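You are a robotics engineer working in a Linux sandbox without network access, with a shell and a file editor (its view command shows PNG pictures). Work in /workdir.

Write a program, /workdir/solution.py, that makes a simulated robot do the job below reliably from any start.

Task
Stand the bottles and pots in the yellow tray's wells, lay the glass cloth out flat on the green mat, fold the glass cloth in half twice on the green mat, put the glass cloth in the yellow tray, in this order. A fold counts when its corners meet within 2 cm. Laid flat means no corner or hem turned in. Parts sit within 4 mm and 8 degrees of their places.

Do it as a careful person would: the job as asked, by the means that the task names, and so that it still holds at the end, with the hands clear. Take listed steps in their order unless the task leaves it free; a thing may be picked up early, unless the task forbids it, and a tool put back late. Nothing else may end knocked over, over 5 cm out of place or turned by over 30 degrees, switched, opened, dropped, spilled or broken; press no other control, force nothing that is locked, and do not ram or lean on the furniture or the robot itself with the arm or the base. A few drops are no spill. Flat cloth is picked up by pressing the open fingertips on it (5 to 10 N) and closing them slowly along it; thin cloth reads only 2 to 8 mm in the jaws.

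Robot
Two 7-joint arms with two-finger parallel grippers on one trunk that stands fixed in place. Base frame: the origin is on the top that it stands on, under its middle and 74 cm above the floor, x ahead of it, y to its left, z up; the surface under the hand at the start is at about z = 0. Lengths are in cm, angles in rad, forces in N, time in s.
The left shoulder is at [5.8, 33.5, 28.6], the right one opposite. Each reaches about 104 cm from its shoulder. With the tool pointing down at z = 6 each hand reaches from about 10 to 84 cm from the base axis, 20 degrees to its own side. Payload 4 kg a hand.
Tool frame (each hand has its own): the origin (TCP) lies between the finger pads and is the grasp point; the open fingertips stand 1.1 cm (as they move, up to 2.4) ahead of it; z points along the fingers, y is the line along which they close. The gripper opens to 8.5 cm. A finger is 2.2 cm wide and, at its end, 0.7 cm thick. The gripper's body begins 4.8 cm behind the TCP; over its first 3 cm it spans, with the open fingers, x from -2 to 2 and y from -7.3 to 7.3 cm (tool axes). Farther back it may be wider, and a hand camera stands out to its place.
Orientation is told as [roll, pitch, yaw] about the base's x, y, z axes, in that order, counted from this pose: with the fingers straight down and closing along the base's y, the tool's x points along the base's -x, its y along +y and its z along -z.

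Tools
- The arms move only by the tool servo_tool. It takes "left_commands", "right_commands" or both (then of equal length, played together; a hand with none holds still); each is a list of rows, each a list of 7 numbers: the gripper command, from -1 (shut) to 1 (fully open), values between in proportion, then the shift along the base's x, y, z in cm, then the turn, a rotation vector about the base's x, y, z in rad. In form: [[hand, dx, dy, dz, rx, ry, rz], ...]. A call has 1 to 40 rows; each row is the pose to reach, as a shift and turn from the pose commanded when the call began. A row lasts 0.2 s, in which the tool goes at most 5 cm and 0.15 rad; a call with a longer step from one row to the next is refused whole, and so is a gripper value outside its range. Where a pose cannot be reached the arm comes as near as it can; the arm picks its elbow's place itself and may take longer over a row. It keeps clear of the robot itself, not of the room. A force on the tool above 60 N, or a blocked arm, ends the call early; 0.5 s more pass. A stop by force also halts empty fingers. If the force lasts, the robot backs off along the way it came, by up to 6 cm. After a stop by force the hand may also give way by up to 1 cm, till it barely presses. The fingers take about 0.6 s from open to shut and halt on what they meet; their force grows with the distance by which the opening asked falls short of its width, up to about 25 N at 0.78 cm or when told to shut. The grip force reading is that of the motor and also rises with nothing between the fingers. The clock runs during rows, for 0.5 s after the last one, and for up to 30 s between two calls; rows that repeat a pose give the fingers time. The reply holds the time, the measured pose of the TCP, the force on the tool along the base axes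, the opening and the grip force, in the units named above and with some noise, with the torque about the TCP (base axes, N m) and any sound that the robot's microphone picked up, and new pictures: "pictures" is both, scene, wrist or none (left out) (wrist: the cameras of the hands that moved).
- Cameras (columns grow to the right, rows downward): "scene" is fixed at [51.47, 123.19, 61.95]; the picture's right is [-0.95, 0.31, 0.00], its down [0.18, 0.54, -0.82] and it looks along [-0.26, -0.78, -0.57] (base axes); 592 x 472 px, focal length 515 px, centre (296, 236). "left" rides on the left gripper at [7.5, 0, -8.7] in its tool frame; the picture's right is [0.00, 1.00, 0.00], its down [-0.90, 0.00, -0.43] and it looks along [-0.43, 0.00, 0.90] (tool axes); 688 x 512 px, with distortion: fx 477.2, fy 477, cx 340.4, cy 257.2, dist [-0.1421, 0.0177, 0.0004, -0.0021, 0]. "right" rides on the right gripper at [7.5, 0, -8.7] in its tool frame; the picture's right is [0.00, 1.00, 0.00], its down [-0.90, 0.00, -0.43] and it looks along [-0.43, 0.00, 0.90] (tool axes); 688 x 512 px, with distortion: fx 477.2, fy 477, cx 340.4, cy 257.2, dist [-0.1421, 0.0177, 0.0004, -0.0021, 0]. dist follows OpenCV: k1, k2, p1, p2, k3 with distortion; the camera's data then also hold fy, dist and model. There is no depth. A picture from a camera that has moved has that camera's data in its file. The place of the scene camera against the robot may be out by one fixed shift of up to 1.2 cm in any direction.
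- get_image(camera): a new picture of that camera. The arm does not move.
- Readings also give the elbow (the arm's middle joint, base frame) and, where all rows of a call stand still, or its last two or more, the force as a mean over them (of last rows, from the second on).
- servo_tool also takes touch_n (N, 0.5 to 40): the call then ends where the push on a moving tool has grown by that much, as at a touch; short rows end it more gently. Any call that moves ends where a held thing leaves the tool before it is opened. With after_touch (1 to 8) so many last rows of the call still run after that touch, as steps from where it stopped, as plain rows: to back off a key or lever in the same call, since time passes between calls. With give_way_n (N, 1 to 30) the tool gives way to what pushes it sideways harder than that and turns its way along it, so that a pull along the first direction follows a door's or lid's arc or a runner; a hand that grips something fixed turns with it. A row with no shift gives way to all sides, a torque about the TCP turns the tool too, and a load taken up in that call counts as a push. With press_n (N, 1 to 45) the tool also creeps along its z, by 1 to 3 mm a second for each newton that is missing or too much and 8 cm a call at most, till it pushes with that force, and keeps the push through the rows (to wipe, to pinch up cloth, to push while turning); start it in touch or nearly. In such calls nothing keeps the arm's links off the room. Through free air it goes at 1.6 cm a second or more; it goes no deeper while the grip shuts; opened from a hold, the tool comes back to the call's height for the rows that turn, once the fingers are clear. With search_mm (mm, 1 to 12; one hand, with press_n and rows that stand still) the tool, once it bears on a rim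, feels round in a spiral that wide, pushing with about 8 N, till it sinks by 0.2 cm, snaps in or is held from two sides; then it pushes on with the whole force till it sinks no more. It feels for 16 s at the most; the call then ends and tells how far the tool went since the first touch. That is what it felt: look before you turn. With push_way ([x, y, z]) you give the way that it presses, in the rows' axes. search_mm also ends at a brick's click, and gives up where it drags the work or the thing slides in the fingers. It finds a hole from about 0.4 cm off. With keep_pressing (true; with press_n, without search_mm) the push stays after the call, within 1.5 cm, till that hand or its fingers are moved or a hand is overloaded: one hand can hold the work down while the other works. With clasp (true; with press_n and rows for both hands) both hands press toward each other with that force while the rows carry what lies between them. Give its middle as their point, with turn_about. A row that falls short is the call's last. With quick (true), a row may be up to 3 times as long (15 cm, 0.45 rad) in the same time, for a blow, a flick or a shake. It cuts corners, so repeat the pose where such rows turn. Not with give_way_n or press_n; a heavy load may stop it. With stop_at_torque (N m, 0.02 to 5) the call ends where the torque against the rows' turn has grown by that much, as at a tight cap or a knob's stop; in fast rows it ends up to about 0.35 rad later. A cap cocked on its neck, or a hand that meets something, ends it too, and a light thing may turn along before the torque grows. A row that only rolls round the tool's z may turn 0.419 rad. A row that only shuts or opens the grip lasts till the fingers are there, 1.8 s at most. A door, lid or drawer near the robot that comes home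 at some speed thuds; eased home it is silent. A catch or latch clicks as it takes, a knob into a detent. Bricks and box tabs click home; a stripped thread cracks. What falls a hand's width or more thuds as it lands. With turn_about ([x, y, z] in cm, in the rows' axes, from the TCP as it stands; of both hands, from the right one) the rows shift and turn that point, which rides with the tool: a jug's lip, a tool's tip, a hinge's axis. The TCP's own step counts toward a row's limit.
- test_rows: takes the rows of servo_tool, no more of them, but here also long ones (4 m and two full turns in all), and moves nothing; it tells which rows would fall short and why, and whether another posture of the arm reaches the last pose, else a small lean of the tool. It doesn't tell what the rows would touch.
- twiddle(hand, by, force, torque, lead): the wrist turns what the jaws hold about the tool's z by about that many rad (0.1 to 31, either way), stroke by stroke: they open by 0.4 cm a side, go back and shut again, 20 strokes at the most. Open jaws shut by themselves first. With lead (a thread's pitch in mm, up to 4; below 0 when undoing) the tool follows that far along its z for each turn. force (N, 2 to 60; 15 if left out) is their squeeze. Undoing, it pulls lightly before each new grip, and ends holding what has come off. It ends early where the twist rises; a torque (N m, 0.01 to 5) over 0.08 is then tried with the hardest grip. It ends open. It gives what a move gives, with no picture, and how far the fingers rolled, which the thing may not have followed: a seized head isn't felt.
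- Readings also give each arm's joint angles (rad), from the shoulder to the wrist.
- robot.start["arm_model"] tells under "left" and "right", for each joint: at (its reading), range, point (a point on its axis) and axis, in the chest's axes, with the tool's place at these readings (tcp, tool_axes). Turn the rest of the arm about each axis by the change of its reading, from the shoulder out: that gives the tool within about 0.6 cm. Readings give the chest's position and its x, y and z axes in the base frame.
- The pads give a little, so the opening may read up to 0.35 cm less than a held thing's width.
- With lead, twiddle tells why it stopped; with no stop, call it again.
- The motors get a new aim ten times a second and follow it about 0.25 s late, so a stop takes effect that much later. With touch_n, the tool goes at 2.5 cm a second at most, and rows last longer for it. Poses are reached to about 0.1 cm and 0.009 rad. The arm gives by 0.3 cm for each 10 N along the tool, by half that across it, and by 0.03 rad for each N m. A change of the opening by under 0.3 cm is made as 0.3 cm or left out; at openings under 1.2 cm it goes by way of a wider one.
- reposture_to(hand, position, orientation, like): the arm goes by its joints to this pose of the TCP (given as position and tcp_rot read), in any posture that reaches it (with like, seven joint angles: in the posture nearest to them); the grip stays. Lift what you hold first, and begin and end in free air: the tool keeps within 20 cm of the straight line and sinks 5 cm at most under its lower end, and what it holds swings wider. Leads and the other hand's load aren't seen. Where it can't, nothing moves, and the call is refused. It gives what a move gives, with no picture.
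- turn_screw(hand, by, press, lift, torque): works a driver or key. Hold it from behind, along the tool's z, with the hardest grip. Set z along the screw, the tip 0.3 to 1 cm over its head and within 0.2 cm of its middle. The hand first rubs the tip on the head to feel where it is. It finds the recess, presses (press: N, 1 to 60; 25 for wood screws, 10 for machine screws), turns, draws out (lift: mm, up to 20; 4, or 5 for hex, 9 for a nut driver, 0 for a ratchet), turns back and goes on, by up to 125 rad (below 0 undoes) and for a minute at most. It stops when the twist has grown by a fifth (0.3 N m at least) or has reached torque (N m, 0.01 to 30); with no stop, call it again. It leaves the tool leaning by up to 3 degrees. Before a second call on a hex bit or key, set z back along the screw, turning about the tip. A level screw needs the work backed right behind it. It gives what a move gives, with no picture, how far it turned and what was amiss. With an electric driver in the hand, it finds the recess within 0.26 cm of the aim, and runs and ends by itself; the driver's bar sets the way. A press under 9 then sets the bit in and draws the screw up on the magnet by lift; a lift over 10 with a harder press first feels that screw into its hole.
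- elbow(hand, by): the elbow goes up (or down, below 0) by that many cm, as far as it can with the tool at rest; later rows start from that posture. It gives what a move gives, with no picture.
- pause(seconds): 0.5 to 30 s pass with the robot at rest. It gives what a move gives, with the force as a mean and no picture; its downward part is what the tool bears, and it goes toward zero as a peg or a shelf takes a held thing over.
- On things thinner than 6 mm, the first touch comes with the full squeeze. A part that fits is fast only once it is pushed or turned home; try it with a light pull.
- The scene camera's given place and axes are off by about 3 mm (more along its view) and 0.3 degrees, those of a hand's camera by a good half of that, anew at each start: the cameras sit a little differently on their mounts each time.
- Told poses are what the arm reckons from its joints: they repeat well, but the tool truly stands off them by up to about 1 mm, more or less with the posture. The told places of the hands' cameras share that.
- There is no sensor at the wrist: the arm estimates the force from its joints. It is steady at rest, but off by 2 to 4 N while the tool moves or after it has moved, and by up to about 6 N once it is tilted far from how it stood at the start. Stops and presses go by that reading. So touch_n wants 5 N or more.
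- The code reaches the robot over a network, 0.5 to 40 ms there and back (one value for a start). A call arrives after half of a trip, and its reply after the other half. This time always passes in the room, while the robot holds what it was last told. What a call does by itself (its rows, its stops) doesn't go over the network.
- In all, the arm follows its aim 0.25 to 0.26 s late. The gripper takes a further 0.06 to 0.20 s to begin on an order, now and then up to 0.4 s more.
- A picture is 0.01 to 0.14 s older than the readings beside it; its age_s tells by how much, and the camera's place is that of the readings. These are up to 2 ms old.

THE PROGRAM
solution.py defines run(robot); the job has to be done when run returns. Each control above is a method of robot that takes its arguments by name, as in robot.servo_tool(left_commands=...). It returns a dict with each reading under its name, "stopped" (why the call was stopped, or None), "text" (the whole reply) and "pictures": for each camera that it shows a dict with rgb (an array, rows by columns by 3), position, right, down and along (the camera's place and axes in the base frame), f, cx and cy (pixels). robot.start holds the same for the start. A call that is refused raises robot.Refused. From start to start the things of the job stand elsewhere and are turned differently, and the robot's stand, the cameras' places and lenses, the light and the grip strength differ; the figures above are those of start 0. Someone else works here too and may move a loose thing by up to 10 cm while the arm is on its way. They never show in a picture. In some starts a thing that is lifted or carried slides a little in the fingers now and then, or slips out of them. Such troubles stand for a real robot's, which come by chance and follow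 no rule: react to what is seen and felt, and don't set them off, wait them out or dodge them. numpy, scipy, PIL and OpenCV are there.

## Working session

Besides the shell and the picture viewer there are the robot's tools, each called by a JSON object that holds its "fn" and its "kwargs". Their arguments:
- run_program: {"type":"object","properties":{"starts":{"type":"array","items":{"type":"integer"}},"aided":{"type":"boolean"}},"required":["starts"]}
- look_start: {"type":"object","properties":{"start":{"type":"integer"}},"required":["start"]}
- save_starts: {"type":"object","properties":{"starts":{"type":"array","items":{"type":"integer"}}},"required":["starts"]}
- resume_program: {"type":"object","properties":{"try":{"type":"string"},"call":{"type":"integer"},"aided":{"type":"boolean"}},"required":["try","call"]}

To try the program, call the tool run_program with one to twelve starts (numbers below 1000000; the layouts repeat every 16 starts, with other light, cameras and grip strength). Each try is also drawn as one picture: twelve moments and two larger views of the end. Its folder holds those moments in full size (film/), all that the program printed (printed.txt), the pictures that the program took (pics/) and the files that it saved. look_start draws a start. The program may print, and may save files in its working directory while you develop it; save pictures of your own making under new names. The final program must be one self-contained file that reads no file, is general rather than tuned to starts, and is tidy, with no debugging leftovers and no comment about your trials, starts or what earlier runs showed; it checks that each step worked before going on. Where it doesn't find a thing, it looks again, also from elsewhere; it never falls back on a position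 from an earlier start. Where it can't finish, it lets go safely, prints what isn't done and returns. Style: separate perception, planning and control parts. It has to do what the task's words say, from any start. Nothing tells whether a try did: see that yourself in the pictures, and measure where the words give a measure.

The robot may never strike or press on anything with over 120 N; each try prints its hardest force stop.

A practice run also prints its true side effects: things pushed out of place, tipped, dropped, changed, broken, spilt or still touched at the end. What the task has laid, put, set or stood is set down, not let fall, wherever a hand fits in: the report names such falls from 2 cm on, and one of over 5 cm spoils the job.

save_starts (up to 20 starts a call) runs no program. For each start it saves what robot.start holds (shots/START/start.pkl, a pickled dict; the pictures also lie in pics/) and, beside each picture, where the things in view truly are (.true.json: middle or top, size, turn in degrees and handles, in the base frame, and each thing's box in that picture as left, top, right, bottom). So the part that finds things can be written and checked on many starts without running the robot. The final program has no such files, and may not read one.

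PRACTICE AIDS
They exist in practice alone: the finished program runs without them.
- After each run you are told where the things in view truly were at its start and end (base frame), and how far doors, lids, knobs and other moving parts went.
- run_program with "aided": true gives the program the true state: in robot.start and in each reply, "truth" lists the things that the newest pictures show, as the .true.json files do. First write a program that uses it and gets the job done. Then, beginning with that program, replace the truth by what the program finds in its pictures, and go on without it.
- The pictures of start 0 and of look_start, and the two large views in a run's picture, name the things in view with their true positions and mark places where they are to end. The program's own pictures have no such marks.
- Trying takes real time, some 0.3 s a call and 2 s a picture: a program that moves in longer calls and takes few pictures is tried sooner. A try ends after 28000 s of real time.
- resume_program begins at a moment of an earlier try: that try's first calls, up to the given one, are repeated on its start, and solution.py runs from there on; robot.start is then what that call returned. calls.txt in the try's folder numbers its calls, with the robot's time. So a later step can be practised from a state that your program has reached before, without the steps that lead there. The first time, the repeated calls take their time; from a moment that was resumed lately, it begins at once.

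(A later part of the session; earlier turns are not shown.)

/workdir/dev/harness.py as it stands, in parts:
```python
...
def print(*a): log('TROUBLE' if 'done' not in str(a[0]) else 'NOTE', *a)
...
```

```bash
cd /workdir; cat src/40_planning* src/70_job*
```

```text
# ======================================================================================
# Planning: the arms, the room, and ways through it
# ======================================================================================

SAFE_HEIGHT = 20.0


def fill_box(low, high, radius):
    """Balls (rows of x, y, z, radius) that fill a box."""
    ticks = [np.linspace(a + radius, b - radius, max(1, int(np.ceil((b - a) / radius)) - 1)) for a, b in zip(low, high)]
    centres = np.stack(np.meshgrid(*ticks), -1).reshape(-1, 3)
    return np.c_[centres, np.full(len(centres), radius)]


def fill_rod(a, b, radius):
    centres = np.linspace(a, b, int(norm(np.subtract(b, a)) / 2.5) + 2)
    return np.c_[centres, np.full(len(centres), radius)]


def placed(balls, pose):
    return np.c_[pose[0] + balls[:, :3] @ pose[1].T, balls[:, 3]]


def gap_between(some, others):
    return (cdist(some[:, :3], others[:, :3]) - some[:, 3:] - others[:, 3]).min()


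def finger_balls(opening):
    """The fingers and their links, in the tool frame."""
    inner, tip = opening / 2, fingertip_reach(opening)
    one = np.vstack([fill_box((-1.15, inner - 0.05, tip - 4.0), (1.15, inner + 0.85, tip + 0.05), 0.45),
                     fill_box((-1.0, inner + 0.2, tip - 4.0), (1.0, inner + 1.6, tip - 1.6), 0.7),
                     fill_box((-1.9, inner - 0.2, tip - 6.4), (1.9, inner + 2.8, tip - 3.9), 0.9)])
    return np.vstack([one, one * [1, -1, 1, 1]])


HAND_BODY = np.vstack([fill_box((-2, -7.3, -9.0), (2, 7.3, -4.8), 1.5),
                       fill_box((3, -2.4, -12.5), (10.2, 2.4, -7.0), 1.5),
                       fill_box((3, -4.8, -20.0), (10.2, 4.8, -14.5), 2.0),
                       fill_box((-7, -2.5, -12.5), (-3, 2.5, -8.0), 1.5),
                       fill_rod((0, 0, -11.5), (0, 0, -31.0), 4.7)])


def hand_balls(pose, opening):
    return placed(np.vstack([finger_balls(opening), HAND_BODY]), pose)


class Arm:
    """The kinematics of one arm."""

    def __init__(self, start, hand):
        model = start['arm_model'][hand]
        chest, origin = np.array(start['chest axes'], float).T, np.array(start['chest position'], float)
        self.low, self.high = np.array(model['range']).T + [[0.03], [-0.03]]
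        self.points = np.array(model['point']) @ chest.T + origin
        self.pivots = np.array([unit(a) for a in model['axis']]) @ chest.T
        self.tool = (chest @ model['tcp'] + origin, nearest_rotation(chest @ np.array(model['tool_axes']).T))
        self.tool, self.points, self.pivots = self.forward(-np.array(model['at']))
        self.base = self.points[0, :2]

    def forward(self, joints):
        """The tool's pose, and a point on each joint's axis with that axis."""
        axes, shift = np.eye(3), np.zeros(3)
        points, pivots = np.zeros((7, 3)), np.zeros((7, 3))
        for i, step in enumerate(Rotation.from_rotvec(self.pivots * np.asarray(joints)[:, None]).as_matrix()):
            points[i], pivots[i] = axes @ self.points[i] + shift, axes @ self.pivots[i]
            axes = axes @ step
            shift = points[i] - axes @ self.points[i]
        return (axes @ self.tool[0] + shift, axes @ self.tool[1]), points, pivots

    def follow(self, pose, joints):
        """The joints near the given ones that reach the pose, or None."""
        joints = np.array(joints, float)
        for _ in range(15):
            (position, axes), points, pivots = self.forward(joints)
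            error = np.r_[(pose[0] - position) / 30, turn_between(axes, pose[1])]
            if norm(error) < 2e-3:
                return joints
            jacobian = np.vstack([np.cross(pivots, position - points).T / 30, pivots.T]) * [1, 1, 0.3, 1, 1, 1, 1]
            step = jacobian.T @ np.linalg.solve(jacobian @ jacobian.T + 1e-3 * np.eye(6), error)
            step[2] *= 0.3
            joints = np.clip(joints + step * min(1, 0.4 / np.abs(step).max()), self.low, self.high)
        return None

    def posture(self, pose):
        """The joints that reach the pose with the elbow at its highest, or None."""
        upper, lower = norm(self.points[3] - self.points[1]), norm(self.points[5] - self.points[3])
        span = pose[0] - pose[1][:, 2] * norm(self.tool[0] - self.points[5]) - at(self.base, self.points[1, 2])
        bend = (span @ span - upper ** 2 - lower ** 2) / (2 * upper * lower)
        if not np.cos(self.high[3]) < bend < 0.97:
            return None
        elbow = np.arccos(bend)
        shoulder = np.arctan2(norm(span[:2]), span[2]) - np.arctan2(lower * np.sin(elbow), upper + lower * bend)
        joints = np.array([heading(span) * np.sign(self.pivots[0, 2]), shoulder, 0, elbow, 0, 0, 0])
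        (_, axes), _, pivots = self.forward(joints)
        wrist = nearest_rotation(np.column_stack([np.cross(pivots[5], pivots[4]), pivots[5], pivots[4]]))
        a, b, c = Rotation.from_matrix(wrist.T @ pose[1] @ axes.T @ wrist).as_euler('ZYZ')
        if abs(a) > np.pi / 2:
            a, b, c = wrap(a + np.pi), -b, wrap(c + np.pi)
        joints[4:] = a, b, c * np.sign(pivots[6] @ pivots[4])
        if np.any(joints < self.low) or np.any(joints > self.high):
            return None
        return self.follow(pose, joints)

    def column_balls(self):
        return fill_rod(at(self.base, 1.0), at(self.base, self.points[1, 2]), 4.9)

    def link_balls(self, joints):
        points = self.forward(joints)[1]
        return np.vstack([fill_rod(points[1], points[3], 5.6), fill_rod(points[3], points[5], 5.2)])

    def balls(self, joints, opening):
        return np.vstack([self.link_balls(joints), hand_balls(self.forward(joints)[0], opening)])


class Room:
    """What is known of the bench and the things on it, as room to keep clear of."""

    def __init__(self, arms):
        self.arms = arms
        self.mat = None
        self.bench_edge = None
        self.board_votes = np.zeros(len(BOARD_PLACES))
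        self.tray = None
        self.cloth = None
        self.standing = {}   # container: (x, y, z) of its foot

    def surface(self, xy):
        return MAT_TOP if np.abs(self.mat.to_local(xy)).max() < MAT_SIDE / 2 else 0.0

    def well_foot(self, kind):
        return at(self.tray.to_base(kind.well_at), TRAY_FLOOR)

    def fixed_distance(self, p):
        """Distance from the camera pole between the arms, and from the wall and the instruction
        board behind the mat."""
        pole = segment_distance(p, (0, 0, 8), (-13, 0, 75)) - 2.2
        foot = np.maximum(segment_distance(p[..., :2], (-0.5, 0), (-10, 0)) - 5.8, p[..., 2] - 11)
        if self.mat is None:
            return np.minimum(pole, foot)
        local, z = self.mat.to_local(p), p[..., 2]
        ahead, aside = np.moveaxis(BOARD_PLACES[np.argmax(self.board_votes)].to_local(local), -1, 0)
        board = np.maximum.reduce([(ahead - 0.5) * np.sin(BOARD_SLOPE) + z * np.cos(BOARD_SLOPE),
                                   np.abs(aside) - BOARD_WIDTH / 2 - 1, z - BOARD_HEIGHT])
        return np.minimum.reduce([pole, foot, board, local[..., 0] + 48.5])

    def on_bench(self, xy):
        free = self.fixed_distance(np.concatenate([xy, np.zeros_like(xy[..., :1])], -1)) > 0
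        if self.tray is not None:
            free &= box_distance(self.tray.to_local(xy), TRAY_SIZE / 2) > 0
        return free & (xy[..., 0] < self.bench_edge)

    def cloth_ground(self, xy):
        ahead, aside = np.moveaxis(self.mat.to_local(xy), -1, 0)
        return (xy[..., 0] < self.bench_edge - 0.3) & (ahead > -MAT_SIDE / 2) & (aside < 47) & (norm(xy) > 7)

    def clearance(self, balls, skip=None):
        p, gaps = balls[:, :3], []
        if self.tray is not None:
            local = self.tray.to_local(p)
            gaps.append(np.maximum(box_distance(np.c_[local, p[:, 2]], np.r_[TRAY_SIZE / 2, TRAY_TOP - 0.6]),
                                   -box_distance(local - RECESS_AT, RECESS_SIDE / 2)))
        for kind, foot in self.standing.items():
            if kind is not skip:
                off = norm(p[:, :2] - foot[:2])
                for radius, top in ((kind.radius, kind.shoulder + 0.4), (kind.cap_radius, kind.height)):
                    gaps.append(box_distance(np.c_[off, p[:, 2] - foot[2]], (radius, top)))
        return float((np.minimum.reduce(gaps + [self.fixed_distance(p)]) - balls[:, 3]).min())

    def hand_clearance(self, pose, opening, skip=None):
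        """The gap between a hand and the room, the arms' columns included."""
        balls = hand_balls(pose, opening)
        columns = [(segment_distance(balls[:, :3], at(arm.base), at(arm.base, arm.points[1, 2])) - balls[:, 3]).min() - 6.0
                   for arm in self.arms.values()]
        return min(self.clearance(balls, skip), *columns)

    def swing_is_clear(self, hand, start, end, other_arm):
        """Whether the straight way between two postures keeps well off everything."""
        for joints in np.linspace(start, end, 3 + int(np.abs(end - start).max() / 0.15))[1:-1]:
            balls = self.arms[hand].balls(joints, OPEN)
            if self.clearance(balls) < 1.5 or (balls[:, 2] - balls[:, 3]).min() < 9 or gap_between(balls, other_arm) < 0:
                return False
        return True

    def postures_along(self, hand, poses, joints):
        """The joints at each pose in turn, or None where the arm cannot follow with its links clear."""
        arm, postures = self.arms[hand], []
        for pose in poses:
            joints = None if joints is None else arm.follow(pose, joints)
            if joints is None or abs(joints[2]) > 1.0 or self.clearance(arm.link_balls(joints)) < 2:
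                return None
            postures.append(joints)
        return postures

    def can_follow(self, hand, poses):
        return self.postures_along(hand, poses, self.arms[hand].posture(poses[0])) is not None

    def arms_apart(self, postures, opening):
        return gap_between(*(self.arms[hand].balls(postures[hand], opening) for hand in HANDS))


def between(start, end, step=3.0, step_turn=0.25):
    """Poses along the straight way from one pose to another, the first left out."""
    spin = turn_between(start[1], end[1])
    count = max(1, int(np.ceil(max(norm(end[0] - start[0]) / step, norm(spin) / step_turn))))
    return [(start[0] + s * (end[0] - start[0]), Rotation.from_rotvec(s * spin).as_matrix() @ start[1])
            for s in np.arange(1, count + 1) / count]


def raised(pose, by):
    return pose[0] + by * UP, pose[1]


def backed(pose, by):
    return pose[0] - by * pose[1][:, 2], pose[1]


def at_safe_height(pose):
    return raised(pose, max(0.0, SAFE_HEIGHT - pose[0][2]))


def wrist_twist(arm, xy, yaw):
    """A hand's yaw, counted from the middle of the wrist's range at that place."""
    return wrap(yaw - heading(xy - arm.base) - np.pi)


# ======================================================================================
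# Planning: bottles and pots
# ======================================================================================

Hold = namedtuple('Hold', 'yaw lean')


def holding_pose(kind, foot, hold):
    """The tool's pose when it holds a container that stands at foot."""
    axes = hand_axes(hold.yaw, hold.lean)
    ahead = fingertip_reach(kind.grip_width) - 1.25 + 0.9 * abs(np.sin(hold.lean))
    return foot + kind.grip_height * UP - ahead * axes[:, 2], axes


def best_hold(room, hand, kind, foot, lean, opening, enough):
    """The roomiest hold with that lean on a container at foot, with its cost, or None."""
    arm, found = room.arms[hand], []
    for yaw in room.tray.yaw + np.arange(24) * np.pi / 12:
        twist, pose = abs(wrist_twist(arm, foot[:2], yaw)), holding_pose(kind, foot, Hold(yaw, lean))
        if twist < 2.5 and arm.posture(pose) is not None:
            gap = min(room.hand_clearance(backed(pose, by), opening, kind) for by in (0, 2, 5, 11))
            if gap > 0.13 * enough:
                found.append((2 * max(0, enough - gap) + 0.3 * twist, Hold(yaw, lean)))
    for cost, hold in sorted(found):
        pose = holding_pose(kind, foot, hold)
        over = backed(pose, 11)
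        if room.can_follow(hand, between(at_safe_height(over), over) + between(over, raised(pose, -0.5))):
            return cost, hold
    return None


def plan_put(room, hand, kind, goal, lean):
    return best_hold(room, hand, kind, goal, lean, kind.grip_width + 1.2, 0.8)


def plan_holds(room, hand, kind, foot, goal):
    """How to take a container, and how to hold it at its goal: (take, put, opening) or None."""
    plans = []
    for lean in (0.0, -0.25, 0.25, -0.45, 0.45, -0.6, -0.8):
        put = plan_put(room, hand, kind, goal, lean)
        for spare in (3.0, 1.6):
            opening = min(OPEN, kind.grip_width + spare)
            take = put and best_hold(room, hand, kind, foot, lean, opening, 2.0)
            if take and plan_carry(room, hand, kind, foot, take[1], goal + 4 * UP, put[1]):
                plans.append((take[0] + put[0] + 4 * abs(lean) + 0.3 * (3 - spare), take[1], put[1], opening))
                if take[0] < 0.8:
                    break
        if plans and min(plans)[0] < 1.3 + 4 * abs(lean):
            break
    return min(plans)[1:] if plans else None


def plan_carry(room, hand, kind, start, take, end, put):
    """Poses that take an upright container round the arm's column from start to end (its foot),
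    no higher than the things on the way ask for."""
    arm = room.arms[hand]
    (near, far), angles = [norm(p[:2] - arm.base) for p in (start, end)], [heading(p[:2] - arm.base) for p in (start, end)]
    twists = wrist_twist(arm, start[:2], take.yaw), wrist_twist(arm, end[:2], put.yaw)
    count = int(max(abs(angles[1] - angles[0]) * 35 + abs(far - near), 14 * abs(twists[1] - twists[0])) / 2.5) + 3
    for bulge in (0, 6, 12, 20):
        spots, holds, heights = [], [], []
        for s in np.linspace(0, 1, count):
            angle = angles[0] + s * (angles[1] - angles[0])
            spots.append(arm.base + direction(angle) * (near + s * (far - near) + bulge * np.sin(np.pi * s) ** 0.7))
            holds.append(Hold(angle + np.pi + twists[0] + s * (twists[1] - twists[0]), take.lean))
            for z in np.arange(1.5, 16):
                foot = at(spots[-1], z)
                load = np.c_[np.linspace(foot, foot + kind.height * UP, 4) + kind.radius * UP, np.full(4, kind.radius)]
                load[0] = (*(foot + 0.6 * kind.radius * UP), 1.2 * kind.radius)
                over_cloth = room.cloth is not None and z < 7.5 and room.cloth.distance(spots[-1]) < 3 + kind.radius
                if not over_cloth and room.clearance(load, kind) > 0.4 and \
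                        room.hand_clearance(holding_pose(kind, foot, holds[-1]), kind.grip_width, kind) > 1.0:
                    break
            heights.append(z)
        heights = [max(h - 1.5 * max(0, abs(i - k) - 1) for k, h in enumerate(heights)) for i in range(count)]
        heights[-1] = max(heights[-1], end[2])
        poses = [holding_pose(kind, at(xy, z), hold) for xy, z, hold in zip(spots, heights, holds)]
        if room.can_follow(hand, poses):
            return poses
    return None


# ======================================================================================
# The job: looking round
# ======================================================================================

class Scout:
    """Finds the things on the bench with the left hand's camera, and keeps the room up to date."""

    def __init__(self, rig):
        self.rig, self.room = rig, rig.room
        self.packed = set()

    def overview(self, xy, height=52.0, slant=0.4, opening=OPEN):
        """A picture of the bench round xy."""
        arm = self.rig.arms['left']
        poses = [camera_over(np.asarray(xy, float), height - lower, np.pi + aside, slant + steeper)
                 for lower in (0, 6, 12) for steeper in (0, -0.15, 0.15, -0.3) for aside in (0, 0.5, -0.5)]
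        for pose in poses:
            joints = arm.posture(pose)
            if joints is not None and self.room.clearance(arm.balls(joints, OPEN)) > 4:
                self.rig.travel('left', pose, opening)
                return self.rig.look('left')
        raise Trouble(f'no view of {np.round(xy)}')

    def park(self, hand):
        """Takes a hand out to its own side; the other one goes first if it bars the way."""
        rig, other = self.rig, HANDS[hand == HANDS[0]]
        poses = {name: (at(rig.arms[name].base + out, 30), hand_axes(np.pi)) for name, out in zip(HANDS, ([34, 22], [32, -12]))}
        if norm(rig.aim[hand][0] - poses[hand][0]) > 1:
            rig.rise(hand)
            rig.rise(other)
            if not rig.way_is_clear(hand, poses[hand]) and rig.way_is_clear(other, poses[other]):
                rig.travel(other, poses[other])
            rig.travel(hand, poses[hand])

    def find_the_mat(self):
        base = self.rig.arms['left'].base
        for offset in ((20, 5), (20, 25), (20, -15), (30, 5)):
            view = self.overview(base + offset, 58, 0.3)
            self.room.mat = find_mat(view)
            if self.room.mat is not None:
                self.room.bench_edge = find_bench_edge(view, self.room.mat)
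                self.room.board_votes += board_votes(view, self.room.mat)
                return
        raise Trouble('the green mat is not to be seen')

    def search_spots(self, first):
        """Places to look at: the one nearest to the likely place, then all along the bench."""
        spots = [(-5, 32), (-10, -34), (-2, 0), (-13, 38), (-14, -26), (5, 42), (3, -45), (-20, -42), (-20, 28)]
        return sorted(self.room.mat.to_base(spots), key=lambda spot: norm(spot - first))

    def survey(self, xy, opening=OPEN):
        """Takes over what an overview shows; gives the names of the things found."""
        view, room, found = self.overview(xy, opening=opening), self.room, set()
        room.board_votes += board_votes(view, room.mat)
        room.cloth = find_cloth(view, room.cloth_ground, xy) or room.cloth
        tray = find_tray(view)
        if tray is not None:
            room.tray = tray
            found.add('tray')
        for kind in CONTAINERS:
            xy = None if kind in self.packed else find_standing(view, kind, room.on_bench, room.cloth)
            if xy is not None:
                room.standing[kind] = at(xy, room.surface(xy))
                found.add(kind.name)
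            elif kind in self.packed:
                room.standing[kind] = room.well_foot(kind)
        return found

    def find_the_tray(self, opening=OPEN):
        guess = self.room.tray.origin if self.room.tray else self.room.mat.to_base((-5, 32))
        if not any('tray' in self.survey(spot, opening) for spot in self.search_spots(guess)):
            raise Trouble('the yellow tray is not to be seen')

    def check_wells(self):
        """Looks down into the tray, and takes over which containers stand in their wells."""
        self.find_the_tray()
        tray = self.room.tray
        view = self.overview(tray.to_base((CONTAINERS[0].well_at[0], 0)), 36, 0.2)
        caps = {kind: find_cap(view, kind, self.room.well_foot(kind)[:2], TRAY_FLOOR) for kind in CONTAINERS}
        self.packed = {kind for kind, xy in caps.items() if xy is not None and norm(xy - self.room.well_foot(kind)[:2]) < 0.7}

    def find_container(self, kind):
        guess = self.room.standing.pop(kind, at(self.room.mat.to_base((-10, -34))))[:2]
        if not any(kind.name in self.survey(spot) for spot in self.search_spots(guess)):
            raise Trouble(f'the {kind.name} is not to be seen')

    def bare_spots(self, near, opening=OPEN):
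        spots = find_bare_spots(self.overview(near, opening=opening), near, self.room.on_bench)
        return [at(spot, self.room.surface(spot)) for spot in spots]

    def look_round(self):
        self.park('right')
        self.find_the_mat()
        self.calibrate()
        return True

    def calibrate(self):
        """Finds how the left camera sits on its mount, from three views of the wells."""
        self.find_the_tray()
        tray = self.room.tray
        middle = tray.to_base((CONTAINERS[0].well_at[0], 0))
        views = [self.overview(middle - [3, 0], 58, 0.28)]
        for yaw in (tray.yaw + np.pi, tray.yaw):
            self.rig.travel('left', (at(middle + 2.5 * direction(yaw), 13.0), hand_axes(yaw)))
            views.append(self.rig.look('left'))
        result = mount_error_from(views, tray)
        if result is None:
            raise Trouble('the wells did not show clearly')
        self.rig.mount_error['left'] = self.rig.mount_error['left'] + result[0]
        self.room.tray = result[1]


# ======================================================================================
# The job: bottles and pots
# ======================================================================================

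class Packer:
    """Stands the containers in their wells."""

    def __init__(self, scout):
        self.scout, self.rig, self.room = scout, scout.rig, scout.room
        self.attempts = dict.fromkeys(CONTAINERS, 0)
        self.tray_in_doubt = False
        self.taken = None   # the hand, the container and the hold, from the grip until it is let go

    def holds(self, hand, kind):
        return abs(self.rig.opening(hand) - kind.grip_width + 0.15) < 0.5

    def check_hold(self, hand, kind):
        if not self.holds(hand, kind):
            raise Trouble(f'the {kind.name} is not in the hand')

    def take(self, hand, kind, hold, opening):
        rig, foot = self.rig, self.room.standing[kind]
        rig.travel(hand, backed(holding_pose(kind, foot, hold), 11.0), opening)
        for back in (kind.height - kind.grip_height + 2.6 + kind.radius * abs(np.sin(hold.lean)), 0.0):
            xy = find_cap(rig.look(hand, foot + kind.height * UP), kind, foot[:2], foot[2])
            if xy is None:
                raise Trouble(f'the {kind.name} is no longer where it stood')
            foot = self.room.standing[kind] = at(xy, foot[2])
            pose = backed(holding_pose(kind, foot, hold), back)
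            rig.move({hand: [backed(pose, (pose[0] - rig.aim[hand][0]) @ pose[1][:, 2])]})
            rig.move({hand: [pose]}, speed=10, **({} if back else {'touch_n': 10}))
        rig.fingers([hand], [kind.grip_width + 0.6, kind.grip_width - 1.2, kind.grip_width - 1.2])
        self.taken = hand, kind, hold
        self.check_hold(hand, kind)

    def carry(self, hand, kind, take, end, put):
        way = plan_carry(self.room, hand, kind, self.room.standing[kind], take, end, put)
        if way is None:
            self.rig.travel(hand, holding_pose(kind, end, put), None)
        else:
            self.rig.move({hand: way[:1]}, speed=10)
            self.rig.move({hand: way[1:]}, speed=15)
        self.check_hold(hand, kind)

    def let_go(self, hand, kind, foot):
        self.rig.fingers([hand], [kind.grip_width + 1.2] * 2)
        self.room.standing[kind], self.taken = foot, None
        self.rig.move({hand: [backed(self.rig.aim[hand], kind.height - kind.grip_height + 6)]}, speed=12)

    def set_down(self, hand, kind, foot, put):
        self.rig.try_move({hand: [raised(holding_pose(kind, foot, put), -0.1)]}, speed=4, touch_n=5)
        self.let_go(hand, kind, foot)

    def lookout(self, kind, put):
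        """Where to hold a container so that the camera sees its well beside it."""
        return at(self.room.well_foot(kind)[:2] + direction(put.yaw) * (kind.radius + 1.0), TRAY_TOP + 2.5)

    def insert(self, kind, put):
        """Looks at the well and lowers the held container into it; feels for it if it meets the rim."""
        rig, self.tray_in_doubt = self.rig, True
        expected = self.room.well_foot(kind)[:2]
        xy = find_well(rig.look('left'), kind, expected)
        if xy is None:
            raise Trouble(f'the well of the {kind.name} is no longer where it was')
        well, depth = at(xy, TRAY_FLOOR), TRAY_TOP - TRAY_FLOOR
        seated = holding_pose(kind, well, put)
        rig.move({'left': [(at(seated[0], rig.aim['left'][0][2]), seated[1]), raised(seated, depth + 1.5)]}, speed=10)
        rig.try_move({'left': [raised(seated, -0.1)]}, speed=2.5, touch_n=6)
        on_rim = rig.pose('left')[0][2] > seated[0][2] + 0.6 * depth
        if on_rim:
            rig.fingers(['left'], [rig.asked['left']] * 3, press_n=8, search_mm=4, push_way=[0, 0, -1])
        self.check_hold('left', kind)
        if rig.pose('left')[0][2] > seated[0][2] + 0.6 * depth:
            raise Trouble(f'the {kind.name} did not find its well')
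        self.let_go('left', kind, well)
        self.tray_in_doubt = on_rim or norm(xy - expected) > 0.4

    def put_aside(self, hand, kind, hold):
        """Stands a held container on a bare spot, or else on what is right under it."""
        rig = self.rig
        try:
            rig.rise(hand)
            for spot in self.scout.bare_spots(self.room.mat.to_base((10, 8 if hand == 'left' else -25)), None)[:12]:
                put = plan_put(self.room, hand, kind, spot, hold.lean)
                if put is not None:
                    rig.travel(hand, raised(holding_pose(kind, spot, put[1]), 3), None)
                    return self.set_down(hand, kind, spot, put[1])
        except Trouble as trouble:
            print(trouble)
        position, axes = rig.aim[hand]
        rig.try_move({hand: [(at(position, kind.grip_height), axes)]}, speed=4, touch_n=5)
        self.let_go(hand, kind, at(position))

    def recover(self):
        """Leaves both hands empty and lifted."""
        taken, self.taken = self.taken, None
        if taken and self.holds(*taken[:2]):
            self.put_aside(*taken)
        elif taken:
            self.rig.fingers(taken[:1], [taken[1].grip_width + 1.2] * 2)
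        for hand in HANDS:
            if self.rig.aim[hand][0][2] < 12:
                self.rig.try_move({hand: [backed(self.rig.aim[hand], 6)]}, speed=10)
            self.rig.rise(hand)

    def bring_out(self, kind):
        """Moves a container out of a tight place, with whichever hand gets at it."""
        foot = self.room.standing[kind]
        spots = self.scout.bare_spots(self.room.mat.to_base((5, -18 if foot[1] < self.room.mat.origin[1] else 12)))
        spots = [spot for spot in spots if 24 < norm(spot[:2] - self.rig.arms['left'].base) < 60]
        for hand in HANDS[::-1]:
            for spot in [spot for spot in spots if norm(spot[:2] - self.rig.arms[hand].base) < 68][:2]:
                plan = plan_holds(self.room, hand, kind, foot, spot)
                if plan is not None:
                    take, put, opening = plan
                    if hand == 'right':
                        self.scout.park('left')
                    self.take(hand, kind, take, opening)
                    self.carry(hand, kind, take, spot + 2 * UP, put)
                    self.set_down(hand, kind, spot, put)
                    return self.scout.park('right')
        raise Trouble(f'no room to take the {kind.name}')

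    def advance(self):
        """Works on the next container that is not in its well. Tells whether all are seen to be in."""
        if len(self.scout.packed) == len(CONTAINERS):
            self.scout.check_wells()
            return len(self.scout.packed) == len(CONTAINERS)
        kind = min((kind for kind in CONTAINERS if kind not in self.scout.packed), key=self.attempts.get)
        self.attempts[kind] += 1
        self.pack(kind)
        return False

    def pack(self, kind):
        """Stands a container in its well, or first brings it out of a place where that cannot be done."""
        room = self.room
        if self.tray_in_doubt:
            self.scout.find_the_tray()
        self.scout.find_container(kind)
        plan = plan_holds(room, 'left', kind, room.standing[kind], room.well_foot(kind))
        if plan is None:
            return self.bring_out(kind)
        take, put, opening = plan
        self.take('left', kind, take, opening)
        self.carry('left', kind, take, self.lookout(kind, put), put)
        del room.standing[kind]
        self.insert(kind, put)
        self.scout.packed.add(kind)
```

```bash
cd /workdir; ls runs | tr '\n' ' '; echo; for r in 027_start0 027_start1 027_start6 027_start8; do echo == $r; grep -A8 -B2 "PICKUP crease True" runs/$r/log.txt | grep -v "look_closely\|SNAP" | cut -c1-330 | tail -17; done
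```

```text
002_start0 003_start0 003_start2 003_start3 003_start4 004_start0 004_start2 004_start3 005_start2 006_start15 007_start0 007_start10 007_start15 007_start4 008_start0 008_start1 008_start13 008_start2 008_start4 008_start7 009_start0 009_start1 009_start2 009_start4 009_start7 010_start0 011_start1 012_start4 013_start0 014_start0 014_start1 014_start3 014_start4 014_start5 014_start6 014_start8 014_start9 015_start5 016_start5 017_start5 018_start5 019_start5 020_start5 021_start5 022_start5 023_start5 024_start5 025_start0 025_start1 025_start10 025_start15 025_start2 025_start4 025_start6 025_start8 026_start0 026_start1 026_start10 026_start2 026_start8 027_start0 027_start1 027_start10 027_start15 027_start2 027_start4 027_start6 027_start8 028_start5 
== 027_start0
[309 636/1003] look_at_cloth () -> cloth ('v51', 984, 4, '(F([27.16 37.5 ] -0.013), [31.26 31.58], 0.47, [ 0.61  0.3   0.61 -0.21])', (0.98, [[11.6, 53.5, 1.1], [42.7, 52.7, 0.4], [42.4, 21.6, 0.4], [12.2, 22.5, 1.4]]))
[309 636/1003] folds_seen () -> 0 gaps [30.23 31.01 31.1  31.12 42.93 44.35] z [1.1 0.4 0.4 1.4]
[309 636/1004] PICKUP crease True [array([27.33, 50.9 ]), array([27. , 24.1])] F([39.52 38.97] 3.142) 0.4s
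[309 636/1004] PERFORM {'left': ('[27.33 50.9 ]', '(4.70, 0.00)', '[40.64 52.37  3.87]', '[-0.48  0.  ]'), 'right': ('[27.  24.1]', '(4.70, 0.00)', '[40.63 24.9   4.07]', '[-0.47  0.28]')}
[319 655/1025] PINCH [0.21, 0.21]
[332 681/1070] look_at_cloth () -> cloth ('v54', 504, 3, '(F([33.33 38.7 ] 0.008), [15.76 32.06], 0.59, [0.83 0.46 0.22 0.02])', (0.49, [[25.6, 54.7, 1.2], [25.7, 54.0, 0.7], [26.5, 22.7, 0.4], [26.3, 23.9, 1.7]]))
[332 681/1070] folds_seen () -> 1 gaps [ 0.87  1.78 30.12 30.81 31.31 32.02] z [1.2 0.7 0.4 1.7]
[332 681/1070] PICKUP crease True [array([31.43, 38.69])] F([34.02 47.94] -1.571) 0.0s
[332 681/1070] PERFORM {'left': ('[31.43 38.69]', '(-3.13, 0.00)', '[32.12 49.06  3.87]', '[-0.   -0.48]')}
[338 700/1116] PINCH [0.49]
[346 717/1164] look_at_cloth () -> cloth ('v56', 263, 3, '(F([32.86 42.83] -0.197), [16.26 16.26], 0.85, [1.05 0.52 0.24 0.42])', (0.27, [[23.3, 38.1, 0.4], [24.7, 37.1, 0.4], [24.4, 36.5, 0.5], [25.6, 36.8, 1.9]]))
[346 717/1164] folds_seen () -> 2 gaps [0.68 1.72 1.77 1.87 1.94 3.04] z [0.4 0.4 0.5 1.9]
[348 721/1169] find_tray () -> F([28.55 77.54] -0.002) 
[348 721/1169] PICKUP packet True [array([34.22, 49.62])] F([32.17 85.67] -1.573) 0.1s
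[348 721/1169] PERFORM {'left': ('[34.22 49.62]', '(1.37, 0.00)', '[32.16 84.47  3.8 ]', '[0. 0.]')}
== 027_start1
[346 690/1155] look_at_cloth () -> cloth ('v55', 977, 3, '(F([24.41 40.6 ] -0.061), [31.57 31.65], 0.41, [0.56 0.48 0.18 0.08])', (0.99, [[41.1, 55.7, 0.9], [39.5, 24.7, 0.4], [8.3, 26.5, 0.4], [9.8, 57.7, 0.4]]))
[346 690/1155] folds_seen () -> 0 gaps [31.05 31.24 31.25 31.37 43.92 44.4 ] z [0.9 0.4 0.4 0.4]
[346 690/1155] PICKUP crease True [array([25.22, 53.97]), array([23.6 , 27.22])] F([39.51 36.  ] 3.142) 0.2s
[346 690/1155] PERFORM {'left': ('[25.22 53.97]', '(4.65, 0.00)', '[40.63 49.4   3.87]', '[-0.48  0.  ]'), 'right': ('[23.6  27.22]', '(4.65, 0.00)', '[40.62 21.93  4.07]', '[-0.47  0.28]')}
[356 724/1217] PINCH [0.2, 0.31]
[369 753/1280] look_at_cloth () -> cloth ('v58', 502, 4, '(F([33.06 35.93] 0.011), [15.79 31.84], 0.34, [0.5  0.38 0.05 0.37])', (0.49, [[25.7, 51.8, 0.4], [26.7, 20.5, 0.4], [25.7, 20.8, 0.4], [25.3, 51.9, 0.4]]))
[369 753/1280] folds_seen () -> 1 gaps [ 0.41  1.04 31.   31.1  31.32 31.43] z [0.4 0.4 0.4 0.4]
[369 753/1280] PICKUP crease True [array([31.16, 35.91])] F([34.01 41.99] -1.571) 0.1s
[369 753/1280] PERFORM {'left': ('[31.16 35.91]', '(-3.13, 0.00)', '[32.11 43.12  3.87]', '[ 0.   -0.48]')}
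[375 769/1317] PINCH [0.39]
[383 788/1374] look_at_cloth () -> cloth ('v60', 261, 4, '(F([33.59 36.82] -0.060), [16.16 16.22], 0.45, [0.5  0.57 0.24 0.06])', (0.26, [[25.8, 30.1, 0.7], [26.6, 29.7, 0.6], [25.8, 29.8, 0.8], [25.4, 30.7, 0.4]]))
[383 788/1374] folds_seen () -> 2 gaps [0.32 0.78 0.83 0.9  1.06 1.57] z [0.7 0.6 0.8 0.4]
[386 796/1383] find_tray () -> F([28.27 71.89] -0.010) 
[386 796/1383] PICKUP packet True [array([34.  , 43.72])] F([31.95 79.97] -1.580) 0.1s
[386 796/1383] PERFORM {'left': ('[34.   43.72]', '(1.51, 0.00)', '[31.94 78.77  3.8 ]', '[0. 0.]')}
== 027_start6
[306 604/1006] look_at_cloth () -> cloth ('v47', 987, 4, '(F([27.08 38.42] -0.034), [31.3  31.55], 0.31, [0.33 0.25 0.27 0.19])', (0.99, [[42.2, 22.3, 0.7], [11.1, 23.5, 0.5], [12.2, 54.7, 0.4], [43.3, 53.5, 0.6]]))
[306 604/1006] folds_seen () -> 0 gaps [31.12 31.12 31.22 31.22 44.01 44.16] z [0.7 0.5 0.4 0.6]
[306 604/1006] PICKUP crease True [array([27.54, 51.81]), array([26.63, 25.03])] F([39.49 38.93] 3.142) 0.4s
[306 604/1006] PERFORM {'left': ('[27.54 51.81]', '(4.68, 0.00)', '[40.61 52.33  3.87]', '[-0.48  0.  ]'), 'right': ('[26.63 25.03]', '(4.68, 0.00)', '[40.6  24.86  4.07]', '[-0.47  0.28]')}
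[316 624/1029] PINCH [0.2, 0.2]
[329 650/1071] look_at_cloth () -> cloth ('v50', 500, 4, '(F([33.24 38.83] 0.022), [15.75 31.85], 0.56, [0.74 0.47 0.28 0.27])', (0.49, [[26.5, 22.8, 0.4], [26.3, 23.5, 0.5], [25.4, 54.4, 0.5], [25.5, 54.2, 0.4]]))
[329 650/1071] folds_seen () -> 1 gaps [ 0.24  0.73 30.71 30.91 31.42 31.62] z [0.4 0.5 0.5 0.4]
[329 650/1071] PICKUP crease True [array([31.34, 38.78])] F([33.99 47.85] -1.571) 0.1s
[329 650/1071] PERFORM {'left': ('[31.34 38.78]', '(-3.12, 0.00)', '[32.09 48.97  3.87]', '[ 0.   -0.48]')}
[335 669/1110] PINCH [0.4]
[343 686/1158] look_at_cloth () -> cloth ('v52', 263, 2, '(F([32.84 42.49] -0.200), [16.47 16.26], 1.76, [0.75 2.24 0.94 0.18])', (0.27, [[23.2, 37.1, 0.4], [24.2, 37.3, 0.9], [24.9, 36.8, 0.4], [26.0, 35.9, 0.4]]))
[343 686/1158] folds_seen () -> None gaps [0.99 1.14 1.42 1.73 2.33 3.05] z [0.4 0.9 0.4 0.4]
[343 686/1160] PICKUP part_of_a_hem False [array([28.03, 49.48]), array([27.89, 37.57])] None 2.2s
[343 686/1163] PICKUP part_of_a_hem False [array([25.76, 38.4 ]), array([30.06, 49.37])] None 2.8s
[343 686/1163] PICKUP part_of_a_hem False [array([28.03, 49.48]), array([39.44, 46.44])] None 0.0s
== 027_start8
[288 609/1008] look_at_cloth () -> cloth ('v45', 990, 4, '(F([27.22 34.16] 0.002), [31.35 31.64], 0.58, [-0.13  0.5   0.03  0.72])', (0.99, [[11.3, 18.3, 0.5], [12.1, 49.6, 0.9], [42.9, 50.0, 0.4], [42.3, 19.0, 2.0]]))
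[288 609/1008] folds_seen () -> 0 gaps [30.81 31.04 31.05 31.31 43.01 44.76] z [0.5 0.9 0.4 2. ]
[288 609/1008] PICKUP crease True [array([27.19, 47.56]), array([27.24, 20.76])] F([39.51 34.  ] 3.142) 0.4s
[288 609/1008] PERFORM {'left': ('[27.19 47.56]', '(-1.57, 0.00)', '[40.63 47.4   3.87]', '[-0.48 -0.  ]'), 'right': ('[27.24 20.76]', '(-1.57, 0.00)', '[40.62 19.94  4.07]', '[-0.47  0.28]')}
[298 634/1041] PINCH [0.19, 0.19]
[310 658/1087] look_at_cloth () -> cloth ('v48', 503, 3, '(F([33.47 33.65] -0.002), [15.75 31.98], 0.40, [0.58 0.1  0.15 0.53])', (0.49, [[25.8, 18.0, 0.4], [25.7, 48.4, 1.0], [25.7, 49.4, 0.4], [29.9, 20.0, 0.4]]))
[310 658/1087] folds_seen () -> 1 gaps [ 1.17  4.56 28.72 29.7  30.41 31.4 ] z [0.4 1.  0.4 0.4]
[310 658/1087] PICKUP crease True [array([31.57, 33.65])] F([34.01 38.  ] -1.571) 0.1s
[310 658/1087] PERFORM {'left': ('[31.57 33.65]', '(-3.14, 0.00)', '[32.11 39.12  3.87]', '[ 0.   -0.48]')}
[316 676/1126] PINCH [0.4]
[326 695/1178] look_at_cloth () -> cloth ('v50', 273, 3, '(F([33.61 33.21] -0.057), [16.64 16.56], 0.90, [0.99 0.34 1.07 0.62])', (0.27, [[26.0, 25.4, 1.4], [29.5, 30.0, 0.4], [24.1, 27.2, 0.4], [29.1, 26.6, 0.5]]))
[326 695/1178] folds_seen () -> 2 gaps [2.8  3.42 3.44 5.04 5.87 6.08] z [1.4 0.4 0.4 0.5]
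[329 703/1186] find_tray () -> F([28.93 67.06] 0.012) 
[329 703/1186] PICKUP packet True [array([34.02, 40.27])] F([32.43 75.38] -1.558) 0.1s
[329 703/1186] PERFORM {'left': ('[34.02 40.27]', '(1.51, 0.00)', '[32.45 74.18  3.8 ]', '[0. 0.]')}
```

```bash
cd /workdir; cat dev/pv.py dev/pc.py dev/snaps.py dev/lg.py dev/cs.py; nproc; free -g; python3 -c "
import json;d=json.load(open('start0/pics/000_scene.json'));print(d.keys())"; ls shots/0/ shots/0/pics 2>/dev/null; python3 - <<'E'
import json,glob
f=glob.glob('/workdir/shots/0/**/*scene*.true.json',recursive=True)[0]
for t in json.load(open(f)):
    if 'cloth' in str(t): print(t)
E
```

```text
"""pv.py cols scale run k... : whole pictures with true corners"""
from util import *
from fe import *
import sys
ims=[]
for a in sys.argv[3:]:
    if not a.isdigit(): run=a; continue
    k=int(a); v=loadview('../runs/%s/v%03d.pkl'%(run,k)); im=v.rgb.copy()
    C=v.d['truth'].get('glass cloth',{}).get('own_corners',[])
    for i,q in enumerate(C):
        p=tuple(int(a) for a in v.project(np.array(q))); cv2.drawMarker(im,p,(255,0,0),cv2.MARKER_CROSS,10,1); cv2.putText(im,str(i),p,0,0.5,(255,0,0),1)
    if v.eye[2]>40 and len(C):
        c=v.project(np.array(v.d['truth']['glass cloth'].get('centre',np.mean(C,0)))).astype(int); im=np.pad(im,((200,200),(200,200),(0,0)))[c[1]+200-128:c[1]+200+128,c[0]+200-172:c[0]+200+172]; im=cv2.resize(im,None,fx=2,fy=2)
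    im=cv2.resize(im,None,fx=float(sys.argv[2]),fy=float(sys.argv[2]),interpolation=cv2.INTER_AREA); cv2.putText(im,'%s v%d'%(run.split('start')[-1],k),(3,13),0,0.45,(255,0,0),1); ims.append(im)
save(tile(ims,int(sys.argv[1])))
"""pc.py cols size run k[:corner]... : raw crops round a true corner (nearest to the picture's middle if none is given)"""
from util import *
from fe import *
import sys
ims=[]; S=int(sys.argv[2])
for a in sys.argv[3:]:
    if 'start' in a: run=a; continue
    k,_,i=a.partition(':'); v=loadview('../runs/%s/v%03d.pkl'%(run,int(k))); C=np.array(v.d['truth']['glass cloth']['own_corners']); P=v.project(C)
    i=int(i) if i else np.argmin(norm(P-[344,300])); r=int(6*477/norm(C[i]-v.eye)); c=P[i].astype(int)
    im=v.rgb.astype(np.float32); im=np.clip(255*(im/255)**2.2*1.05,0,255).astype(np.uint8)
    im=cv2.resize(np.pad(im,((400,400),(400,400),(0,0)))[c[1]+400-r:c[1]+400+r,c[0]+400-r:c[0]+400+r],(S,S),interpolation=cv2.INTER_CUBIC)
    for j,p in enumerate(P): cv2.drawMarker(im,tuple(int(x) for x in (p-c+r)*S/2/r),(255,0,0),cv2.MARKER_CROSS,6,1)
    cv2.putText(im,'%s v%s c%d z%.1f'%(run.split('start')[-1],k,i,C[i,2]),(3,13),0,0.45,(255,0,0),1); ims.append(im)
save(tile(ims,int(sys.argv[1])))
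"""snaps.py cols scale run [a,b]: own-camera crops round the fingertips of every SNAP"""
from util import *
from fe import *
import sys,re
cols,scale=int(sys.argv[1]),float(sys.argv[2]); ims=[]
for pat in sys.argv[3:]:
  sel=slice(None)
  if ':' in pat: pat,sel=pat.split(':'); sel=slice(*[int(a) if a else None for a in sel.split(',')])
  for run in sorted(glob.glob('/workdir/runs/'+pat)):
    for k,tag in re.findall(r"SNAP v(\d+) (\S+)",open(run+'/log.txt').read())[sel]:
        v=loadview(run+'/v%03d.pkl'%int(k)); h=v.d['hand']; p,ax=v.d['poses'][h]
        c=v.project(p+ax[:,2]*3.5).astype(int)
        im=np.pad(v.rgb,((200,200),(200,200),(0,0)))[c[1]+200-140:c[1]+200+120,c[0]+200-170:c[0]+200+170]
        im=cv2.resize(im,None,fx=scale,fy=scale,interpolation=cv2.INTER_AREA)
        cv2.putText(im,'%s v%s %s %.2f'%(run.split('start')[-1],k,tag,v.d['openings'][h]),(3,13),0,0.45,(255,0,0),1); ims.append(im)
save(tile(ims,cols))
"""lg.py pattern: compact log"""
import sys,glob,re
for run in sorted(glob.glob('/workdir/runs/'+sys.argv[1]),key=lambda r:(r.split('start')[0],int(r.split('start')[-1]))):
    out=[];on=False
    for l in open(run+'/log.txt'):
        b=l.split('] ',1)[-1].strip()
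        if 'BEGUN' in l: on=True; out.append('|begun %s|'%l[1:l.index(']')].strip()); continue
        if b.startswith('look_at_cloth') and '->' in b:
            m=re.search(r"'v(\d+)', (\d+), (\d+)",b); t=re.search(r"\((\d[\d.]*|None), \[\[",b); s=re.search(r"\), \[\s*([\d.]+)\s+([\d.]+)\s*\], ([\d.]+), \[?([^\])]*)\]?\)",b)
            out.append('\n  v%s A%s c%s'%m.groups()+(' %.1fx%.1f m%.1f b'%tuple(map(float,s.groups()[:3]))+'/'.join('%.1f'%float(x) for x in s.group(4).split()) if s and float(s.group(3))<2.5 else '')+(' '+t.group(1) if t and '-t' in sys.argv else ''))
        elif b.startswith('PICKUP'): w=b.split(); out.append(w[1] if w[2]=='True' else '(%s)'%w[1][0])
        elif b.startswith('PERFORM'): out.append(''.join(h[0] for h in ('left','right') if "'"+h+"'" in b))
        elif b.startswith('IRON'): out.append('iron-'+b[7]+re.sub(r'\s+',' ',b.split("'")[3]))
        elif b.startswith('PINCH'): out.append(b[6:].replace(' ',''))
        elif b.startswith('folds_seen') and '-> None' not in b:
            g=re.search(r'-> (\d) gaps \[([^\]]*)\]',b); n=int(g.group(1)); v=[float(x) for x in g.group(2).split()]
            out.append('F%d'%n+('<%s>'%','.join('%.1f'%x for x in (v[:2] if n==1 else v[-1:])) if n else ''))
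        elif b.startswith('TROUBLE'): out.append('!'+b[8:60].replace('; looking again',''))
        elif b.startswith('. '):
            if on or 'force on the tool' not in b: out.append('STOP(%s)'%re.sub(r'servo_tool|stopped in row \d+|None|the ','',b[2:110]).strip()[:60])
        elif b.startswith('REFUSED'): out.append('REF')
        elif b.startswith(('FLAT','NOTE')) or not l.startswith('['): out.append(re.sub(r'\s+',' ',b)[:150])
    print(run.split('/')[-1],' '.join(out), l[:l.index(']')+1] if l.startswith('[') else '')
"""cs.py run from to: true corners at each look"""
import sys,re
for l in open('/workdir/runs/%s/log.txt'%sys.argv[1]):
    m=re.search(r"look_at_cloth.*'v(\d+)'.*?(\[\[.*\]\])",l)
    if m and int(sys.argv[2])<=int(m.group(1))<=int(sys.argv[3]): print(' v'+m.group(1),' '.join('(%.1f,%.1f,%.1f)'%tuple(p) for p in eval(m.group(2))))
2
               total        used        free      shared  buff/cache   available
Mem:               3           0           3           0           0           3
Swap:              0           0           0
dict_keys(['position', 'right', 'down', 'along', 'f', 'cx', 'cy', 'age_s'])
shots/0/:
pics
start.pkl

shots/0/pics:
000_left.json
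000_left.png
000_left.true.json
000_right.json
000_right.png
000_right.true.json
000_scene.json
000_scene.png
000_scene.true.json
```

```bash
cd /workdir; sed -n '322,346p' runs/027_start6/calls.txt; echo; sed -n '378,390p' runs/027_start1/calls.txt; ls runs/027_start6 | head -20; grep -h "find_mat\|mount_error_from" runs/027_start6/log.txt runs/027_start1/log.txt; ls dev; grep -h "gaps" runs/02[0-4]_start5/log.txt runs/01[5-9]_start5/log.txt| cut -c1-150
```

```text
322 637.8 s servo_tool
323 640.5 s reposture_to
324 643.0 s reposture_to
325 644.2 s servo_tool
326 646.0 s servo_tool
327 648.9 s reposture_to
328 650.1 s servo_tool
329 650.1 s get_image
330 654.1 s reposture_to
331 655.2 s servo_tool
332 655.2 s get_image
333 656.2 s servo_tool
334 657.9 s servo_tool
335 669.2 s servo_tool
336 670.1 s servo_tool
337 678.1 s servo_tool
338 679.6 s servo_tool
339 680.9 s servo_tool
340 682.0 s servo_tool
341 685.0 s reposture_to
342 686.2 s servo_tool
343 686.2 s get_image
344 695.6 s reposture_to
345 697.2 s servo_tool
346 697.2 s get_image

378 780.5 s servo_tool
379 781.8 s servo_tool
380 783.0 s servo_tool
381 786.6 s reposture_to
382 787.8 s servo_tool
383 787.8 s get_image
384 790.6 s servo_tool
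385 796.0 s reposture_to
386 796.0 s get_image
387 800.2 s reposture_to
388 802.7 s reposture_to
389 803.8 s servo_tool
390 803.8 s get_image
calls.txt
film
film.png
log.txt
pics
printed.txt
solution.py
v001.pkl
v002.pkl
v003.pkl
v004.pkl
v005.pkl
v006.pkl
v007.pkl
v008.pkl
v009.pkl
v010.pkl
v011.pkl
v012.pkl
v013.pkl
[  7 15/13] find_mat () -> F([23.65 42.85] 0.001) 
[ 20 40/43] mount_error_from (F([28.56 77.33] 0.005)) -> ([-0.2   0.17 -0.3   0.   -0.    0.  ], F([28.39 77.54] 0.000)) 
[  6 15/13] find_mat () -> F([23.88 36.99] 0.009) 
[ 19 40/45] mount_error_from (F([28.93 71.96] 0.008)) -> ([ 0.1   0.03 -0.09  0.01  0.01 -0.  ], F([28.57 72.55] 0.004)) 
base0.py
build.sh
cloth0.py
cs.py
e1.py
e10.py
e2.py
e3.py
e4.py
e5.py
e6.py
e7.py
e8.py
e9.py
ed.py
ev_cal.py
ev_mount.py
ev_stand.py
fake.py
fe.py
fl.py
harness.py
kin0.py
lg.py
mont.py
pc.py
pp.py
pv.py
show.py
snaps.py
sol.py
t_all1.py
t_bottles.py
t_full.py
t_lay1.py
t_pin1.py
t_pin2.py
t_var.py
util.py
view0.py
x0.py
x1.py
x2.py
x3.py
x4.py
x5.py
xlib.py
    folder.fold_forward(cloth); cloth = folder.look_at_cloth(); log('NOTE', *gaps())
```

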